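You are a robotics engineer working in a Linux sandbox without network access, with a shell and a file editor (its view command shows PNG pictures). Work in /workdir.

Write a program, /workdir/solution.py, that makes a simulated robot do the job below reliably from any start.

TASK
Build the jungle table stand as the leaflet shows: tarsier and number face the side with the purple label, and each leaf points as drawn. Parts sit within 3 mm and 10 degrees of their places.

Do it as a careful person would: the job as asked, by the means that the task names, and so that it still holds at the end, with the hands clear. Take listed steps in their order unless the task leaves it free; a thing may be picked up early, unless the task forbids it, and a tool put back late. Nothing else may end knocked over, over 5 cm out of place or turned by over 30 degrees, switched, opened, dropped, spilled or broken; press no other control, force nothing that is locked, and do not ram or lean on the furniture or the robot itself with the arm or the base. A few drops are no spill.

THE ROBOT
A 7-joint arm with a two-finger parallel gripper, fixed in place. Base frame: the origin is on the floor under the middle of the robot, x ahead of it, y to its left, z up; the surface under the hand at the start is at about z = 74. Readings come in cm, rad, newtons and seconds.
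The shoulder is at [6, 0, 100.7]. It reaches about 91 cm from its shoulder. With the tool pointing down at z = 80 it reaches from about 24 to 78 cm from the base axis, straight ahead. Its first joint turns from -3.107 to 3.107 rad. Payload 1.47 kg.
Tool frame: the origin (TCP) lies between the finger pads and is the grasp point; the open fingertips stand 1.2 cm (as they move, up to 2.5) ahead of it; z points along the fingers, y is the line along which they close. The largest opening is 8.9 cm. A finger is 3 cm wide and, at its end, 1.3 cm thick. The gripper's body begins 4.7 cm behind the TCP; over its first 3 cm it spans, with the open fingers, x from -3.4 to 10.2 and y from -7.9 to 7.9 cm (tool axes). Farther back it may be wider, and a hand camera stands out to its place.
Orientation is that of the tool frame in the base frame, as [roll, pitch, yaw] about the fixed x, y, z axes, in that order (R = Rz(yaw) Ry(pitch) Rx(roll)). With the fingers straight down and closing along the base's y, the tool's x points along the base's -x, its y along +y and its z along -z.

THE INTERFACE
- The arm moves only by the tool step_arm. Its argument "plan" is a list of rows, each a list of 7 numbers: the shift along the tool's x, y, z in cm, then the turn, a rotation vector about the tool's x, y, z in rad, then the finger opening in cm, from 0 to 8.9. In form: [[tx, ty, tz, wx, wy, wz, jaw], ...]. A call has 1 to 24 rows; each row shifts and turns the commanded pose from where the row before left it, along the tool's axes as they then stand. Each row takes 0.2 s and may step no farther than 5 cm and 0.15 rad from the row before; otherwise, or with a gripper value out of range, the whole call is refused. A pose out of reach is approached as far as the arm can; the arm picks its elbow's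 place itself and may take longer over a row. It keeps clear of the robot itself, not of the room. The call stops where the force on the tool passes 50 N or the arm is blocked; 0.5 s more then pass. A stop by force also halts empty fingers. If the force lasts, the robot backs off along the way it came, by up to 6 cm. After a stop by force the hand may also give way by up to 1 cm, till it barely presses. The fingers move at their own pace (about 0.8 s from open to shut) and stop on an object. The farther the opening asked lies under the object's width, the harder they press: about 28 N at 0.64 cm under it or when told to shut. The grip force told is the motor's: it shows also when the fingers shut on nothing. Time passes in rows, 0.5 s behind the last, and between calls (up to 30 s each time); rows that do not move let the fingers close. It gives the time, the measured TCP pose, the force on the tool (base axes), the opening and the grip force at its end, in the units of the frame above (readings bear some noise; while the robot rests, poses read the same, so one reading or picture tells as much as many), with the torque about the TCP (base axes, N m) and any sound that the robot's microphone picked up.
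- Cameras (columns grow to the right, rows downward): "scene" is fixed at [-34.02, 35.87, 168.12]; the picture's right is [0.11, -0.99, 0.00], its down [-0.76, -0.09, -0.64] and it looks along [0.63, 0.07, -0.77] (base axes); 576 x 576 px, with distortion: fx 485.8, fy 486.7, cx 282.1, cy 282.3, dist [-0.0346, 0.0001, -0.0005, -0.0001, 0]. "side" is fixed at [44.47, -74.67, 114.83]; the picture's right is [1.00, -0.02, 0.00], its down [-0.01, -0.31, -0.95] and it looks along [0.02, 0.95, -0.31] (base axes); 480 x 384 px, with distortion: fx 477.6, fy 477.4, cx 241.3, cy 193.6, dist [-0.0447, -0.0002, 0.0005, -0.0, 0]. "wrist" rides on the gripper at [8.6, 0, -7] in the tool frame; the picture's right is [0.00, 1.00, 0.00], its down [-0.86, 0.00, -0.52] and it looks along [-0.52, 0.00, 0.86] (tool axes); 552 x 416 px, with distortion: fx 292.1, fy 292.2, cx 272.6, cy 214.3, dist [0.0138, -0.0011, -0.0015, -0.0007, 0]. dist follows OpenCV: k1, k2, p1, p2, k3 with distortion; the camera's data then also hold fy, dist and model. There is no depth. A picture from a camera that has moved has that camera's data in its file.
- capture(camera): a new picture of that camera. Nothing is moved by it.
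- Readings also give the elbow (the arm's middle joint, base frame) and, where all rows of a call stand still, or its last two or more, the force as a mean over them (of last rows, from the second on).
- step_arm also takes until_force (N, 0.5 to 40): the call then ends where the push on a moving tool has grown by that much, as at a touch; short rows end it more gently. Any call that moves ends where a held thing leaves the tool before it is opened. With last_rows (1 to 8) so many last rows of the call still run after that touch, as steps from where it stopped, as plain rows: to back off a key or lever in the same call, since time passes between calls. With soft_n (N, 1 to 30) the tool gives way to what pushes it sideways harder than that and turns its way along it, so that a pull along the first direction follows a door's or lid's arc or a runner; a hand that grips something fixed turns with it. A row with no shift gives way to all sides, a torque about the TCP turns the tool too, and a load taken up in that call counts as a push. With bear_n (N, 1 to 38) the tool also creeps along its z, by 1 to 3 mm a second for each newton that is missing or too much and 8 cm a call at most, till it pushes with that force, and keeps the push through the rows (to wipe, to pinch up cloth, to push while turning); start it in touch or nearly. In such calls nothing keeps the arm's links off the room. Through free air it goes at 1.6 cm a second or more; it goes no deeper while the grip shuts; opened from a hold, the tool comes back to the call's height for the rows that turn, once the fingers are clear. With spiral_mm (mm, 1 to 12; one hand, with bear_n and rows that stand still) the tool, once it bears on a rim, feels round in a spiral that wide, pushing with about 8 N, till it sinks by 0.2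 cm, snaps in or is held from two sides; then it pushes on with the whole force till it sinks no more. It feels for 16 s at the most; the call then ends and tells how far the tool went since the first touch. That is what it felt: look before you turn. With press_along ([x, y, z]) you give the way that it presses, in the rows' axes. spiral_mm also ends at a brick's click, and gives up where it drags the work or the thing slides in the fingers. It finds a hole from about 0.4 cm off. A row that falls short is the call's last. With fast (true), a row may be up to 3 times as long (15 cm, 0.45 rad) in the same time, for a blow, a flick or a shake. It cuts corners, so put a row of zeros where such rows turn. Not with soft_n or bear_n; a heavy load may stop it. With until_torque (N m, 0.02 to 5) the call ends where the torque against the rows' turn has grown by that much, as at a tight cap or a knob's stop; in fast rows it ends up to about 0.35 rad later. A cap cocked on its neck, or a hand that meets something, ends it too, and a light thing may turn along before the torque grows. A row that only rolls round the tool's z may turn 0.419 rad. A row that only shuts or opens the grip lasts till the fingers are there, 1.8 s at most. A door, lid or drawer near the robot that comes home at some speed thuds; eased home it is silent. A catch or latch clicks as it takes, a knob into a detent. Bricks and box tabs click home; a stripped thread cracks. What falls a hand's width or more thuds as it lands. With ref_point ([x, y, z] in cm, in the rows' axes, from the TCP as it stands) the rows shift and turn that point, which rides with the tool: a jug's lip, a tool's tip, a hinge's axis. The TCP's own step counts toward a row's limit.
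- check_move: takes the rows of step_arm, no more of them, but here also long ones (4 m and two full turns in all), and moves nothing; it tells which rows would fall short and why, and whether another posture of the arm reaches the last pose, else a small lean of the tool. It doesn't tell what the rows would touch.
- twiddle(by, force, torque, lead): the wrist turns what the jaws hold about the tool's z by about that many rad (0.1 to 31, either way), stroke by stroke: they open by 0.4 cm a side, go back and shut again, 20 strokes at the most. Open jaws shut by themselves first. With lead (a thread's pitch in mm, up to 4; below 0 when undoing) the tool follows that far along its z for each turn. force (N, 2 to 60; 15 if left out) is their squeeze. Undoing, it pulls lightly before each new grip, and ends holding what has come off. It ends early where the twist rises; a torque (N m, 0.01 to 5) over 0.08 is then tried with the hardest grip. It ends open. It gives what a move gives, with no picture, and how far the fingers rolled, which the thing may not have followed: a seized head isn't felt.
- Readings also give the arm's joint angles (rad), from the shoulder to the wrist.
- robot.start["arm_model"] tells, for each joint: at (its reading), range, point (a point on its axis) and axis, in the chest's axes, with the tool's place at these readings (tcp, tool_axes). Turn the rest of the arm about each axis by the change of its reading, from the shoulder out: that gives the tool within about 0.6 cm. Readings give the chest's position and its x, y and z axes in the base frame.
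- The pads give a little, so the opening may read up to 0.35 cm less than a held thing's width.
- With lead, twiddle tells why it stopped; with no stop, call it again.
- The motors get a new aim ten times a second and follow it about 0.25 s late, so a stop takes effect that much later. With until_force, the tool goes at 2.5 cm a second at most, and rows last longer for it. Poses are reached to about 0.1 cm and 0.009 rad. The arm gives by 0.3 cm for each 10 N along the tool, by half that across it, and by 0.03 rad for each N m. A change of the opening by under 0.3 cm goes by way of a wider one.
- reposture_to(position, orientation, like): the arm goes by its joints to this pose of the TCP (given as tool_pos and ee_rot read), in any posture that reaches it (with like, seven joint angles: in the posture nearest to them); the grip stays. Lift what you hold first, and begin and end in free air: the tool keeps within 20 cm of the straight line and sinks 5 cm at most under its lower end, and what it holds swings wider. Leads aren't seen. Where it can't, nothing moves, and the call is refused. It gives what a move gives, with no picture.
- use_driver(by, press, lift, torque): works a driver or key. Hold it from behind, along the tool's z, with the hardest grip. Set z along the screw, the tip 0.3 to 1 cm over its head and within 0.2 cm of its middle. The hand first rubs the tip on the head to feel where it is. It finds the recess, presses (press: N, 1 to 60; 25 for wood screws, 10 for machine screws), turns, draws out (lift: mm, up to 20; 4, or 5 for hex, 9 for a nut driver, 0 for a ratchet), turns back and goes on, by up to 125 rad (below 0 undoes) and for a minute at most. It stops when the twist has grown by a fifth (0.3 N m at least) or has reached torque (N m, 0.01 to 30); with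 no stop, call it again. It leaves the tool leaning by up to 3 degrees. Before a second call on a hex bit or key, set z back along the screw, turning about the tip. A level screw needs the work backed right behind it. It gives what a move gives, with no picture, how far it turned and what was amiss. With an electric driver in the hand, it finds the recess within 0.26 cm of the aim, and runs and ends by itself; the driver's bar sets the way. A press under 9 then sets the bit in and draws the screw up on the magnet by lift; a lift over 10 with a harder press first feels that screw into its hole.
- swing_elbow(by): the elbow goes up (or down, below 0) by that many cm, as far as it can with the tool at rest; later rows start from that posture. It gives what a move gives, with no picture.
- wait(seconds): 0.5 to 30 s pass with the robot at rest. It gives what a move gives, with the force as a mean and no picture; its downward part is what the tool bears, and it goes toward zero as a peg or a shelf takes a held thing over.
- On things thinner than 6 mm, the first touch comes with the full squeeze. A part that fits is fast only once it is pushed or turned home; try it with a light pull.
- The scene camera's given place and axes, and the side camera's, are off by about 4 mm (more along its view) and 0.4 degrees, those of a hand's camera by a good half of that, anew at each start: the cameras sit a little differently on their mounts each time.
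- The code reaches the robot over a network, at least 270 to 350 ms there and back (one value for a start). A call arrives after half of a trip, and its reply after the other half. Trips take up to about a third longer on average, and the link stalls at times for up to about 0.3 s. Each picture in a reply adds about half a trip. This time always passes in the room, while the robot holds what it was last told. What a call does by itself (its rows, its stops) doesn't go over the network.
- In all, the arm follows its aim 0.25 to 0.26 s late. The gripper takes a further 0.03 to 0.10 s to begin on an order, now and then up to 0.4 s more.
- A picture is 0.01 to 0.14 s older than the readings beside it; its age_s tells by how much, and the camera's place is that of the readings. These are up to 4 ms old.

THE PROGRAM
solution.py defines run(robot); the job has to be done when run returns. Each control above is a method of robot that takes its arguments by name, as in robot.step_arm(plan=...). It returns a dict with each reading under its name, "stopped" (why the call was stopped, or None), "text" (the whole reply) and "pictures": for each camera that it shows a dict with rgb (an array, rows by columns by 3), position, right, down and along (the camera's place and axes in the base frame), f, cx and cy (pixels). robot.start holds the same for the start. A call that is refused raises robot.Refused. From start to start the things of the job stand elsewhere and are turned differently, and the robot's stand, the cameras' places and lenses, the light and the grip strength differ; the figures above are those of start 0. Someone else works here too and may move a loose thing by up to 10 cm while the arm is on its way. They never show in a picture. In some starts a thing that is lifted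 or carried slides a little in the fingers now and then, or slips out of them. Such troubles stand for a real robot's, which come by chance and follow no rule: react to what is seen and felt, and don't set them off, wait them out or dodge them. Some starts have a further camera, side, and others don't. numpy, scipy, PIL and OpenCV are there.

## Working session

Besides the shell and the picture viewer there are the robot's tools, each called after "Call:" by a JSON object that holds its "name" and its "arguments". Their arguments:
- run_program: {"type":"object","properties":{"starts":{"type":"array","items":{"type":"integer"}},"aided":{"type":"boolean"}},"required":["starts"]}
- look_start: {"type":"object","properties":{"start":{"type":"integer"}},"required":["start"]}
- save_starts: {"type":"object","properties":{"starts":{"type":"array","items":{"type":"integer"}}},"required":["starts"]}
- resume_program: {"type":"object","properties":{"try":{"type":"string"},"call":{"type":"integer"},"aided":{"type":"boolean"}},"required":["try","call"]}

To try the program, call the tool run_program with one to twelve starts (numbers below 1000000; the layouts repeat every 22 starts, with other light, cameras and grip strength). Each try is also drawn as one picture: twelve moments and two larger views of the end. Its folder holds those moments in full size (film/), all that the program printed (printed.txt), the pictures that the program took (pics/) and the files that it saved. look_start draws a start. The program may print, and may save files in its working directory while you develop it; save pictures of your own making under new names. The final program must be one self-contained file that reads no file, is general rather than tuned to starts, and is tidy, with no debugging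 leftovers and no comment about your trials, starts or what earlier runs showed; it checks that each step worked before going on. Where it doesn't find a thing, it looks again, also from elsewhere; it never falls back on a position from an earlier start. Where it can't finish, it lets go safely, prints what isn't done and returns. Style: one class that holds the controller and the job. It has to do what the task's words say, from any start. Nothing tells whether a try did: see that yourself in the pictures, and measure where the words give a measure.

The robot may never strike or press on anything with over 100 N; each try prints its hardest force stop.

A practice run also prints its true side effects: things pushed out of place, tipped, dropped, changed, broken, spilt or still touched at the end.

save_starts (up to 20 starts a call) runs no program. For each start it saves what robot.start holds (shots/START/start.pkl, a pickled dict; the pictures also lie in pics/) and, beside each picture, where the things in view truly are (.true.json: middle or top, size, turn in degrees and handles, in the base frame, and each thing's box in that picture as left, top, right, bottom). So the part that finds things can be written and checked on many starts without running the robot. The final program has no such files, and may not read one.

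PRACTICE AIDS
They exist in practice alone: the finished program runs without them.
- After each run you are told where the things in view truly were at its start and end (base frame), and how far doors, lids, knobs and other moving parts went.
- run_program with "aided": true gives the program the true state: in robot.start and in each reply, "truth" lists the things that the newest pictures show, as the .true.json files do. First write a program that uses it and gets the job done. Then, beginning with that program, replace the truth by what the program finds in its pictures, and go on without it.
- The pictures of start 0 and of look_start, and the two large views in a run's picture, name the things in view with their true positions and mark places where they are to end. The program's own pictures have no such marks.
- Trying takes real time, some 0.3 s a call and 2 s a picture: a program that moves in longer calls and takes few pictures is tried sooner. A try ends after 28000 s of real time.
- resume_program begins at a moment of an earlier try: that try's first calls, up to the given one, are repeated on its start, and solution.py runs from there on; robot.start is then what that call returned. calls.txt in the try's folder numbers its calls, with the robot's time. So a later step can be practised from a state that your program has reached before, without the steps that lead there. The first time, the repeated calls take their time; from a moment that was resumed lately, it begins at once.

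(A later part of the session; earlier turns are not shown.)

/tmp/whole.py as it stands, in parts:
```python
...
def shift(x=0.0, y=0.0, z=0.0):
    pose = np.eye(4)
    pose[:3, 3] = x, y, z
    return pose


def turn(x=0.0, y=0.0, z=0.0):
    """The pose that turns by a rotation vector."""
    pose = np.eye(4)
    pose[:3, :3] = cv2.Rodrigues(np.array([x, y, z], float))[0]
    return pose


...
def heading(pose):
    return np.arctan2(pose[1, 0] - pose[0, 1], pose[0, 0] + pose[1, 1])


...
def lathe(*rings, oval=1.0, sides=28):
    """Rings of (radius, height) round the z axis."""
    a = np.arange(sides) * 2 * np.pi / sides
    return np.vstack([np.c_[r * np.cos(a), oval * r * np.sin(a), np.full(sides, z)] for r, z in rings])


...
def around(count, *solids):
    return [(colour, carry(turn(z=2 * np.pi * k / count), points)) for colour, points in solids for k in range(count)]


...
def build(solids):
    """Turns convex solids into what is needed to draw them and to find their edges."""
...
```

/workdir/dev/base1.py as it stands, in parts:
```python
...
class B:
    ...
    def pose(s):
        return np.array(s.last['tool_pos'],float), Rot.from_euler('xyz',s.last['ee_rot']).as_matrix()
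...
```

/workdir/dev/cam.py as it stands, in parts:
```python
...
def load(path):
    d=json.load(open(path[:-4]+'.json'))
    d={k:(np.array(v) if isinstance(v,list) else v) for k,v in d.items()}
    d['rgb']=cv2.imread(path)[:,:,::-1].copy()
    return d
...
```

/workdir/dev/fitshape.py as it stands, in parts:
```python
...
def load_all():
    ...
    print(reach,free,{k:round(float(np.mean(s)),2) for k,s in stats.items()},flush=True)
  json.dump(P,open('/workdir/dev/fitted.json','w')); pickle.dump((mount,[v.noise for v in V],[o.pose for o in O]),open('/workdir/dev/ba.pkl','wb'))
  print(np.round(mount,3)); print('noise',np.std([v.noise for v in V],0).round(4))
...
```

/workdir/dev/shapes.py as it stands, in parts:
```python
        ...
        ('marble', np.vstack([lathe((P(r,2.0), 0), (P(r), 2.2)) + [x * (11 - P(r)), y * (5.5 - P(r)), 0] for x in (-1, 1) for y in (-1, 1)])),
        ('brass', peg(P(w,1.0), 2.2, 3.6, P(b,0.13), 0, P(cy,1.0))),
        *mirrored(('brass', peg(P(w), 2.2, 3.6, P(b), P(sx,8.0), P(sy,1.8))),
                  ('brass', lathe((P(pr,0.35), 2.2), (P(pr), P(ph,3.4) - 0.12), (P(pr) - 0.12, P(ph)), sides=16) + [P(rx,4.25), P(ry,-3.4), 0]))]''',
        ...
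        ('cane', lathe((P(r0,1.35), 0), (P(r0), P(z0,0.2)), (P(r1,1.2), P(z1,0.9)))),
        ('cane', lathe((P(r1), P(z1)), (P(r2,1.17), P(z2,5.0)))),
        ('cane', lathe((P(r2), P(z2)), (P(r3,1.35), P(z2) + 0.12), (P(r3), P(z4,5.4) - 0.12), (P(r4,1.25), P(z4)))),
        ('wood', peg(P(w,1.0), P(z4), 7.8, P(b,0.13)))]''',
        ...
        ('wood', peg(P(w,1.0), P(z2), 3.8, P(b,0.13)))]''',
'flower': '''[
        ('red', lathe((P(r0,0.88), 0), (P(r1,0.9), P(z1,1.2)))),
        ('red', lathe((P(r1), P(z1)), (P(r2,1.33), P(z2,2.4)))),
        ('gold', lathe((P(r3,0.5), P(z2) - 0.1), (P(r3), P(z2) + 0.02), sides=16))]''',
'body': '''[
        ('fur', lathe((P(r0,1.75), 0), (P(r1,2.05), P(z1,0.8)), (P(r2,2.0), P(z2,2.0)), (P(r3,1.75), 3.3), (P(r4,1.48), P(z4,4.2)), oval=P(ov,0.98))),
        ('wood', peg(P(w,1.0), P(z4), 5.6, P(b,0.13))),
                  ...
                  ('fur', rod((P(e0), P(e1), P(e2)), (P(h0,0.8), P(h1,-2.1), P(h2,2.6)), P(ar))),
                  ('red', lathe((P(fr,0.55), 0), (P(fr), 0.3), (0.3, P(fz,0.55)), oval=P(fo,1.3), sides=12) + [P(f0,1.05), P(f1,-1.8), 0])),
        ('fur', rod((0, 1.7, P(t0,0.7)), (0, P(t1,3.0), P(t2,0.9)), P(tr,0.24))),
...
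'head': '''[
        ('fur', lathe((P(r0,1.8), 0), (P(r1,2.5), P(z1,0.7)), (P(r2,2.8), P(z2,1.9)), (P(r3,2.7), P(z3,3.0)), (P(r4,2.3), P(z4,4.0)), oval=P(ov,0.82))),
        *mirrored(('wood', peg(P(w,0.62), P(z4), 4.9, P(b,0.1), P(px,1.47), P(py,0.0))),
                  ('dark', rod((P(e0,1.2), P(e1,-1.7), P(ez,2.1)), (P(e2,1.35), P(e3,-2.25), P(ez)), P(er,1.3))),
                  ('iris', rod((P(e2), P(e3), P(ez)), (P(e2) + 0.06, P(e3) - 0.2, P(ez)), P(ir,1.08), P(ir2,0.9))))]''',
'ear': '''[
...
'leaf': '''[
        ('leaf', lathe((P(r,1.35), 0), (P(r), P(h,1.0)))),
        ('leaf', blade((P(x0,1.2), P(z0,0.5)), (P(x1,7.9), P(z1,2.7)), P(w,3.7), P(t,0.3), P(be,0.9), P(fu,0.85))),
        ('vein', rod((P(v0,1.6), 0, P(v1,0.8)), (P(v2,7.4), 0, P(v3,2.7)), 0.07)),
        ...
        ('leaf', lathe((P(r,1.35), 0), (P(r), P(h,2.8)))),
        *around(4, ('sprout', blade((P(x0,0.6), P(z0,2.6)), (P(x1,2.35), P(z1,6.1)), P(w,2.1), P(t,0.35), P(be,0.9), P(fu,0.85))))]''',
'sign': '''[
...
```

View /workdir/v/a.jpg

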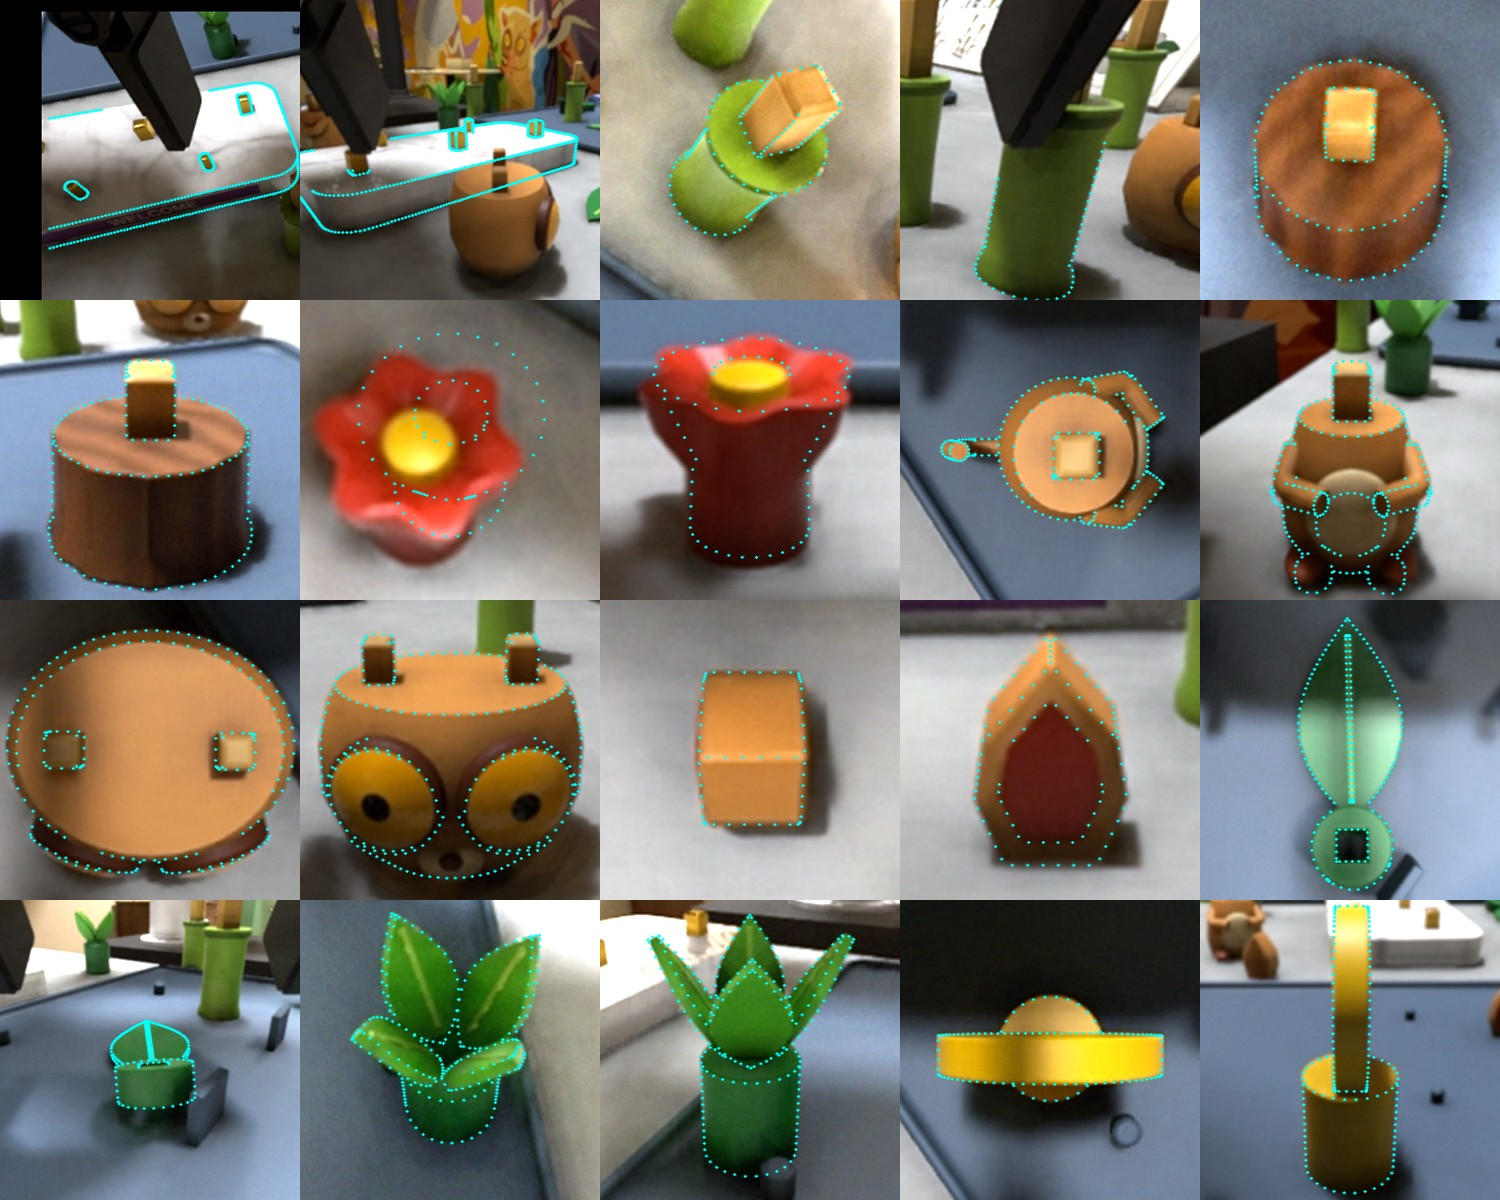

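```bash
cd /workdir/dev; python3 - <<'E'
import re,json
s=open('shapes.py').read()
a=s.index("'flower':"); b=s.index("'body':")
s=s[:a]+"""'flower': '''[
        ('red', lathe((P(r0,0.92), 0), (P(r0), P(z1,1.1)))),
        ('red', lathe((P(r0), P(z1)), (P(r2,1.17), P(z2,2.3)))),
        *around(6, ('red', np.vstack([lathe((0.3, P(z1)), sides=10) + [P(r0) - 0.3, 0, 0], lathe((P(pr,0.36), P(z3,2.1)), (P(pr), P(z4,2.38)), sides=10) + [P(px,1.12), 0, 0]]))),
        ('gold', lathe((P(r3,0.5), P(z2)), (P(r3), P(z5,2.34)), sides=16))]''',
"""+s[b:]
s=s.replace("(P(r3), P(z4,5.4) - 0.12), (P(r4,1.25), P(z4)))),","(P(r3), P(z3,5.2)), (P(r4,1.2), P(z4,5.35)))),").replace("P(z2,5.0)","P(z2,4.9)").replace("P(z2) + 0.12","P(z5,5.0)")
s=s.replace("P(f0,1.05), P(f1,-1.8)","P(f0,1.25), P(f1,-1.6)").replace("P(er,1.3)","P(er,1.28)").replace("P(ir2,0.9)","P(ir2,0.6)").replace("P(ez,2.1)","P(ez,2.33)")
s=s.replace("(P(r1,2.5), P(z1,0.7)), (P(r2,2.8), P(z2,1.9))","(P(r1,2.45), P(z1,0.7)), (P(r5,2.75), 1.4), (P(r2,2.82), P(z2,2.1))")
s=s.replace("P(x0,0.6), P(z0,2.6)","P(x0,0.45), P(z0,2.9)").replace("P(w,2.1), P(t,0.35)","P(w,1.9), P(t,0.28)").replace("P(cy,1.0)","P(cy,1.2)").replace("P(sy,1.8)","P(sy,2.0)").replace("P(x0,1.2)","P(x0,1.0)").replace("P(h,1.0)","P(h,1.2)")
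open('shapes.py','w').write(s)
d=json.load(open('fitted.json')); del d['flower'],d['cane']
for k in ('f0','f1'): del d['body'][k]
for k in ('er','z2'): del d['head'][k]
json.dump(d,open('fitted.json','w'))
E
cat > colours.py <<'E'
# Per colour: its tint under white light, then the spread in strength and in hue.
COLOURS = {
    'marble': (0.015, 0.02, 0.04, 0.025),
    'brass': (0.12, 0.30, 0.08, 0.03),
    'cane': (-0.07, 0.25, 0.07, 0.03),
    'wood': (0.12, 0.23, 0.07, 0.02),
    'bark': (0.15, 0.16, 0.07, 0.02),
    'red': (0.42, 0.26, 0.12, 0.035),
    'gold': (0.13, 0.39, 0.09, 0.025),
    'fur': (0.17, 0.25, 0.07, 0.018),
    'cream': (0.07, 0.15, 0.05, 0.02),
    'dark': (0.23, 0.20, 0.10, 0.025),
    'iris': (0.18, 0.37, 0.09, 0.025),
    'leaf': (-0.27, 0.10, 0.10, 0.035),
    'vein': (-0.09, 0.13, 0.06, 0.04),
    'hole': (-0.15, 0.03, 0.16, 0.08),
    'sprout': (-0.26, 0.27, 0.09, 0.045),
}
E
cat > t4.py <<'E'
from fitshape import *
V,O=load_all(); mount,ns,ps=pickle.load(open('/workdir/dev/ba.pkl','rb'))
for v,n in zip(V,ns): m=mount[v.run]+n; v.pose=v.given@shift(*m[:3])@turn(*m[3:])
sh=build(SHAPES['flower'])
for i,o in enumerate(O):
    if o.kind=='flower':
        vs=[v for v in V if i in v.objs][-6:]
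        r=max((fit(sh,shift(x,y,74)@turn(z=a),vs,[.5,.5,.001,.001,.001,.3],reaches=(8,6,4,3,2)) for x in (36.3,37) for y in (-20,-19.4) for a in (0,.35,.7)),key=lambda r:r.match)
        print(r.pose[:3,3],heading(r.pose),r.match); ps[i]=r.pose
pickle.dump((mount,ns,ps),open('/workdir/dev/ba.pkl','wb'))
E
python3 t4.py
```

```text
[ 36.9473592  -19.30149803  74.00050335] 0.41887415283390467 0.4066694324958366
[ 36.84295357 -19.29589671  74.00001433] 0.486364835043367 0.13943489125664105
[ 36.94291656 -19.24817588  74.00038112] 0.0691279795482108 0.26971351894319034
```

```bash
cd /workdir; ls; ls src dev; wc -l src/* dev/*.py
```

```text
dev
pics
runs
shots
solution.py
src
start0
v
dev:
ba.pkl
base0.py
base1.py
cam.py
colours.py
fitshape.py
fitted.json
lib.py
shapes.py
sheet.py
showfit.py
t1.py
t2.py
t3.py
t4.py

src:
a_geo.py
b_vis.py
  146 src/a_geo.py
  196 src/b_vis.py
   35 dev/base0.py
   58 dev/base1.py
   17 dev/cam.py
   18 dev/colours.py
   79 dev/fitshape.py
   30 dev/lib.py
   58 dev/shapes.py
    8 dev/sheet.py
   29 dev/showfit.py
   19 dev/t1.py
   23 dev/t2.py
    4 dev/t3.py
   10 dev/t4.py
  730 total
```

```bash
cd /workdir; cat src/a_geo.py src/b_vis.py
```

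```text
"""Builds the jungle table stand, step by step as its leaflet shows.

Each part is known by its shape and colours. The hand's camera finds it, measures it
on the table and again in the fingers, and checks it once it sits on its peg.
Lengths are in cm and angles in rad; a pose is a 4 x 4 matrix.
"""
from functools import lru_cache
from types import SimpleNamespace as Record

import cv2
import numpy as np
from scipy.spatial import ConvexHull
from scipy.spatial.transform import Rotation

# ---------------------------------------------------------------- poses

UP = np.array([0.0, 0.0, 1.0])


def unit(v):
    v = np.asarray(v, float)
    return v / np.maximum(np.linalg.norm(v, axis=-1, keepdims=True), 1e-12)


def wrap(angle, period=2 * np.pi):
    return (angle + period / 2) % period - period / 2


def shift(x=0.0, y=0.0, z=0.0):
    pose = np.eye(4)
    pose[:3, 3] = x, y, z
    return pose


def turn(x=0.0, y=0.0, z=0.0):
    """The pose that turns by a rotation vector."""
    pose = np.eye(4)
    pose[:3, :3] = cv2.Rodrigues(np.array([x, y, z], float))[0]
    return pose


def inverse(pose):
    back = np.eye(4)
    back[:3, :3] = pose[:3, :3].T
    back[:3, 3] = -pose[:3, :3].T @ pose[:3, 3]
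    return back


def carry(pose, points):
    return np.asarray(points, float) @ pose[:3, :3].T + pose[:3, 3]


def rotation_of(pose):
    return Rotation.from_matrix(pose[:3, :3]).as_rotvec()


def heading(pose):
    return np.arctan2(pose[1, 0] - pose[0, 1], pose[0, 0] + pose[1, 1])


def tilt_of(pose):
    return np.arccos(np.clip(pose[2, 2], -1, 1))


def nudge(pose, step, about):
    """The pose, shifted by step[:3] and turned by step[3:] about a point."""
    return shift(*(about + step[:3])) @ turn(*step[3:]) @ shift(*-about) @ pose


# ---------------------------------------------------------------- shapes of the parts

def box(x0, x1, y0, y1, z0, z1):
    return np.array([[x, y, z] for x in (x0, x1) for y in (y0, y1) for z in (z0, z1)], float)


def lathe(*rings, oval=1.0, sides=28):
    """Rings of (radius, height) round the z axis."""
    a = np.arange(sides) * 2 * np.pi / sides
    return np.vstack([np.c_[r * np.cos(a), oval * r * np.sin(a), np.full(sides, z)] for r, z in rings])


def peg(width, foot, top, bevel, x=0.0, y=0.0):
    a, b = width / 2, width / 2 - bevel
    return np.vstack([box(-a, a, -a, a, foot, top - bevel), box(-b, b, -b, b, foot, top)]) + [x, y, 0]


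def rod(start, end, radius, end_radius=None):
    axis = np.subtract(end, start)
    swing = unit(np.cross(UP, axis)) * np.arccos(unit(axis)[2])
    rings = (radius, 0), (end_radius or radius, np.linalg.norm(axis))
    return carry(shift(*start) @ turn(*swing), lathe(*rings, sides=16))


def blade(root, tip, width, thick, belly, full, part=(0.0, 1.0)):
    """A pointed leaf from root to tip, both given as (x, z)."""
    t = np.linspace(*part, 15)
    half = width / 2 * np.sin(np.pi * t ** belly).clip(1e-3) ** full
    dx, dz = np.subtract(tip, root)
    flat = np.vstack([np.c_[t * np.hypot(dx, dz), side * half, np.full(len(t), z)]
                      for side in (-1, 1) for z in (-thick / 2, thick / 2)])
    return carry(shift(root[0], 0, root[1]) @ turn(y=-np.arctan2(dz, dx)), flat)


def mirrored(*solids):
    return [(colour, points * [side, 1, 1]) for colour, points in solids for side in (1, -1)]


def around(count, *solids):
    return [(colour, carry(turn(z=2 * np.pi * k / count), points)) for colour, points in solids for k in range(count)]


def slab(outline, y0, y1):
    """A plate, mirrored about x = 0, from (x, z) points."""
    return np.array([[side * x, y, z] for x, z in outline for side in (1, -1) for y in (y0, y1)], float)


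#SHAPES


def build(solids):
    """Turns convex solids into what is needed to draw them and to find their edges."""
    pieces, samples = [], []
    for colour, points in solids:
        hull = ConvexHull(points)
        corners = points[hull.vertices]
        middle = (corners.max(0) + corners.min(0)) / 2
        pieces.append(Record(colour=colour, corners=corners, middle=middle,
                             radius=np.linalg.norm(corners - middle, axis=1).max(),
                             planes=np.unique(hull.equations.round(6), axis=0)))
        for face, others in enumerate(hull.neighbors):
            for k, other in enumerate(others):
                one, two = hull.equations[[face, other], :3]
                if other < face or one @ two > 0.99999:
                    continue
                a, b = points[np.delete(hull.simplices[face], k)]
                length = np.linalg.norm(b - a)
                count = max(1, round(length / 0.22))
                samples += [[*(a + (b - a) * (i + 0.5) / count), *((b - a) / length), *one, *two,
                             length / count, len(pieces) - 1] for i in range(count)]
    samples = np.array(samples)
    corners = np.vstack([p.corners for p in pieces])
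    middle = (corners.max(0) + corners.min(0)) / 2
    return Record(pieces=pieces, corners=corners, middle=middle,
                  radius=np.linalg.norm(corners - middle, axis=1).max(),
                  point=samples[:, :3], along=samples[:, 3:6], one=samples[:, 6:9], two=samples[:, 9:12],
                  length=samples[:, 12], piece=samples[:, 13].astype(int))
# ---------------------------------------------------------------- pictures

#COLOURS
NAMES = list(COLOURS)
TINT = np.array([COLOURS[name][:2] for name in NAMES])
SPREAD = np.array([COLOURS[name][2:4] for name in NAMES])
HAND = len(NAMES)
OPPONENTS = np.array([[1.0, -1.0, 0.0], [0.5, 0.5, -1.0], [0.17, 0.17, 0.17]], np.float32).T


def tint(rgb):
    """Red against green and yellow against blue, whatever the brightness."""
    return rgb @ OPPONENTS[:, :2] / (rgb.sum(-1, keepdims=True) + 10)


def unlikeness(tints, colour):
    """By how many spreads the tints differ from a colour, along it and across it."""
    way = unit(TINT[colour])
    off = tints - TINT[colour]
    along = off[..., 0] * way[..., 0] + off[..., 1] * way[..., 1]
    across = off[..., 1] * way[..., 0] - off[..., 0] * way[..., 1]
    return np.hypot(along / SPREAD[colour, 0], across / SPREAD[colour, 1])


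def camera_pose(picture):
    axes = np.array([picture['right'], picture['down'], picture['along']], float).T
    return shift(*picture['position']) @ turn(*Rotation.from_matrix(axes).as_rotvec())


def make_view(picture, pose, white):
    return Record(rgb=picture['rgb'].astype(np.float32) / np.float32(white), pose=pose, hand=[],
                  focal=np.array([picture['f'], picture.get('fy', picture['f'])], float),
                  centre=np.array([picture['cx'], picture['cy']], float),
                  lens=np.array(picture.get('dist', np.zeros(5)), float))


def project(view, points):
    """Pixels and depths of points."""
    local = (points - view.pose[:3, 3]) @ view.pose[:3, :3]
    depth = local[..., 2]
    x, y = np.moveaxis(local[..., :2] / np.maximum(depth, 0.5)[..., None], -1, 0).clip(-3, 3)
    k1, k2, p1, p2, k3 = view.lens
    r = np.minimum(x * x + y * y, 3)
    bulge = 1 + r * (k1 + r * (k2 + r * k3))
    bent = np.stack([x * bulge + 2 * p1 * x * y + p2 * (r + 2 * x * x),
                     y * bulge + 2 * p2 * x * y + p1 * (r + 2 * y * y)], -1)
    return bent * view.focal + view.centre, depth


def sight_lines(view, pixels):
    bent = (np.asarray(pixels, float).reshape(-1, 1, 2) - view.centre) / view.focal
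    flat = cv2.undistortPoints(bent, np.eye(3), view.lens).reshape(-1, 2)
    return unit(np.c_[flat, np.ones(len(flat))] @ view.pose[:3, :3].T)


def on_level(view, pixels, z):
    lines = sight_lines(view, pixels)
    return view.pose[:3, 3] + lines * ((z - view.pose[2, 3]) / np.minimum(lines[:, 2:], -1e-3))


def in_frame(view, pixels, margin):
    size = np.array(view.rgb.shape[1::-1])
    return ((pixels >= margin) & (pixels <= size - 1 - margin)).all(-1)


def pick_pixels(image, pixels):
    pixels = pixels.astype(np.float32)
    return cv2.remap(image, pixels[..., 0], pixels[..., 1], cv2.INTER_LINEAR, borderMode=cv2.BORDER_REPLICATE)


# ---------------------------------------------------------------- fitting a shape to its edges

def first_hits(eye, lines, things):
    """For each sight line the depth, colour, normal, thing and piece that it meets first."""
    count = len(lines)
    hit = Record(depth=np.full(count, np.inf), colour=np.full(count, -1), normal=np.zeros((count, 3)),
                 thing=np.full(count, -1), piece=np.full(count, -1))
    for t, (shape, pose) in enumerate(things):
        start, ways = carry(inverse(pose), eye), lines @ pose[:3, :3]

        def passing(ball):
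            to = ball.middle - start
            return np.flatnonzero(to @ to - (ways @ to) ** 2 < ball.radius ** 2)

        for p, piece in enumerate(shape.pieces if len(passing(shape)) else []):
            near = passing(piece)
            slope = ways[near] @ piece.planes[:, :3].T + 1e-12
            reach = -(piece.planes[:, :3] @ start + piece.planes[:, 3]) / slope
            entry = np.where(slope < 0, reach, -np.inf)
            face = entry.argmax(1)
            depth = entry[np.arange(len(near)), face]
            met = (depth > 0) & (depth < np.where(slope > 0, reach, np.inf).min(1)) & (depth < hit.depth[near])
            rows = near[met]
            hit.depth[rows], hit.thing[rows], hit.piece[rows] = depth[met], t, p
            hit.colour[rows] = NAMES.index(piece.colour) if piece.colour in COLOURS else HAND
            hit.normal[rows] = piece.planes[face[met], :3] @ pose[:3, :3].T
    return hit


def outline(shape, pose, view, others=()):
    """The edge points of a shape that a view should show, with the colours on both sides."""
    eye = view.pose[:3, 3]
    sight = unit(shape.point - carry(inverse(pose), eye))
    one, two = (sight * shape.one).sum(1), (sight * shape.two).sum(1)
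    rim = one * two < 0
    crease = (one < -0.15) & (two < -0.15) & ((shape.one * shape.two).sum(1) < 0.6)
    index = np.flatnonzero(rim | crease)
    out = unit(np.cross(sight[index], shape.along[index]))
    out *= np.where((out * (shape.one + shape.two)[index]).sum(1) < 0, -1, 1)[:, None]
    point, out = carry(pose, shape.point[index]), out @ pose[:3, :3].T
    count = len(index)
    lines = unit(np.vstack([point - 0.04 * out, point + 0.1 * out]) - eye)
    hit = first_hits(eye, lines, [(shape, pose), *others, *view.hand])
    inner, outer = slice(0, count), slice(count, None)
    behind = hit.depth[outer] - np.linalg.norm(point - eye, axis=1)
    bent = (hit.normal[inner] * hit.normal[outer]).sum(1) < 0.7
    marked = (hit.colour[inner] != hit.colour[outer]) | (behind > 0.6) | bent
    pixel, depth = project(view, point)
    keep = ((hit.thing[inner] == 0) & (hit.piece[inner] == shape.piece[index]) & marked & (behind > -0.45)
            & (hit.colour[outer] != HAND) & in_frame(view, pixel, 5) & (depth > 3))
    span = shape.length[index] * np.linalg.norm(np.cross(sight[index], shape.along[index]), axis=1)
    return Record(index=index[keep], local=shape.point[index[keep]], out=(out @ pose[:3, :3])[keep],
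                  inner=hit.colour[inner][keep], outer=hit.colour[outer][keep],
                  weight=np.minimum(span * view.focal[0] / depth.clip(3) / 4, 1)[keep])


def find_edges(line, pose, view, reach):
    """How many pixels outside each outline point its edge lies, and how clearly it shows."""
    point = carry(pose, line.local)
    pixel, depth = project(view, point)
    local = (point - view.pose[:3, 3]) @ view.pose[:3, :3]
    out = line.out @ pose[:3, :3].T
    pull = out * (view.focal[0] / depth.clip(1))[:, None]
    normal = unit((out @ view.pose[:3, :2]))
    stretch = np.linalg.norm(np.c_[normal, -(normal * local[:, :2]).sum(1) / depth.clip(1)], axis=1)
    offsets = np.arange(-reach - 2.5, reach + 2.51, 0.5)
    across = normal[:, ::-1] * [1, -1]
    profile = sum(pick_pixels(view.rgb, (pixel + side * across)[:, None] + offsets[:, None] * normal[:, None])
                  for side in (-1, 0, 1)) / 3
    inside = (profile[:, :-10] + profile[:, 1:-9] + profile[:, 2:-8]) / 3
    outside = (profile[:, 10:] + profile[:, 9:-1] + profile[:, 8:-2]) / 3
    slope = np.linalg.norm((profile[:, 2:] - profile[:, :-2]) @ OPPONENTS, axis=2)
    slope = (slope[:, :-2] + 2 * slope[:, 1:-1] + slope[:, 2:]) / 4
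    before, here, after = slope[:, 2:-4], slope[:, 3:-3], slope[:, 4:-2]
    first, second = tint(inside), tint(outside)
    contrast = (np.linalg.norm(first - second, axis=2) / 0.12
                + np.abs(np.log((inside.sum(2) + 10) / (outside.sum(2) + 10))) / 0.9)
    own = 1 / (1 + (unlikeness(first, line.inner[:, None]) / 3.5) ** 4)
    known = (line.outer >= 0)[:, None]
    other = np.where(known, 1 / (1 + (unlikeness(second, line.outer.clip(0)[:, None]) / 3.5) ** 4),
                     1 - 0.6 / (1 + (unlikeness(second, line.inner[:, None]) / 2.5) ** 4))
    clear = np.tanh(contrast) * own * (0.3 + 0.7 * other) * ((here >= before) & (here > after))
    best = (clear * np.exp(-0.5 * (offsets[5:-5] / (0.8 * reach)) ** 2)).argmax(1)
    rows = np.arange(len(best))
    before, here, after = before[rows, best], here[rows, best], after[rows, best]
    fine = ((before - after) / np.minimum(before - 2 * here + after, -1e-6) / 4).clip(-0.3, 0.3)
    return Record(point=point, pull=pull * stretch[:, None], off=offsets[5:-5][best] + fine,
                  clear=clear[rows, best], weight=line.weight)


def motion_rows(edges, about):
    """How the edge points move in the picture for a small shift and turn about a point."""
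    return np.c_[edges.pull, np.cross(edges.point - about, edges.pull)]


def trust(edges, rest, reach):
    return edges.weight * edges.clear / (1 + (rest / (0.3 * reach)) ** 2) / 0.7 ** 2


def fit(shape, pose, views, give, others=(), reaches=(6, 4, 3, 2, 2), anchor=None):
    """Moves a pose till the shape's outline lies on the edges in all views.

    give holds how far it may well be from the anchor: three shifts and three turns, in base axes.
    """
    anchor = pose if anchor is None else anchor
    stiff = 1 / np.square(give)
    found = []
    for count, reach in enumerate(reaches):
        if count % 2 == 0:
            lines = [(outline(shape, pose, view, others), view) for view in views]
        found = [find_edges(line, pose, view, reach) for line, view in lines if len(line.index)]
        if not found:
            return Record(pose=pose, match=0.0, seen=0.0, doubt=np.array(give, float))
        edges = Record(**{key: np.concatenate([vars(e)[key] for e in found]) for key in vars(found[0])})
        about = pose[:3, 3]
        rows = motion_rows(edges, about)
        drift = np.r_[about - anchor[:3, 3], rotation_of(pose @ inverse(anchor))]
        step = np.zeros(6)
        for scale in (2 * reach, reach, reach):
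            weight = trust(edges, edges.off - rows @ step, scale)
            normal = rows.T * weight @ rows + np.diag(stiff)
            step = np.linalg.solve(normal, rows.T @ (weight * edges.off) - stiff * drift)
        pose = nudge(pose, step, about)
    close = edges.clear / (1 + ((edges.off - rows @ step) / 0.9) ** 4)
    return Record(pose=pose, match=close @ edges.weight / edges.weight.sum(), seen=edges.weight.sum(),
                  doubt=np.sqrt(np.diag(np.linalg.inv(normal))))
```

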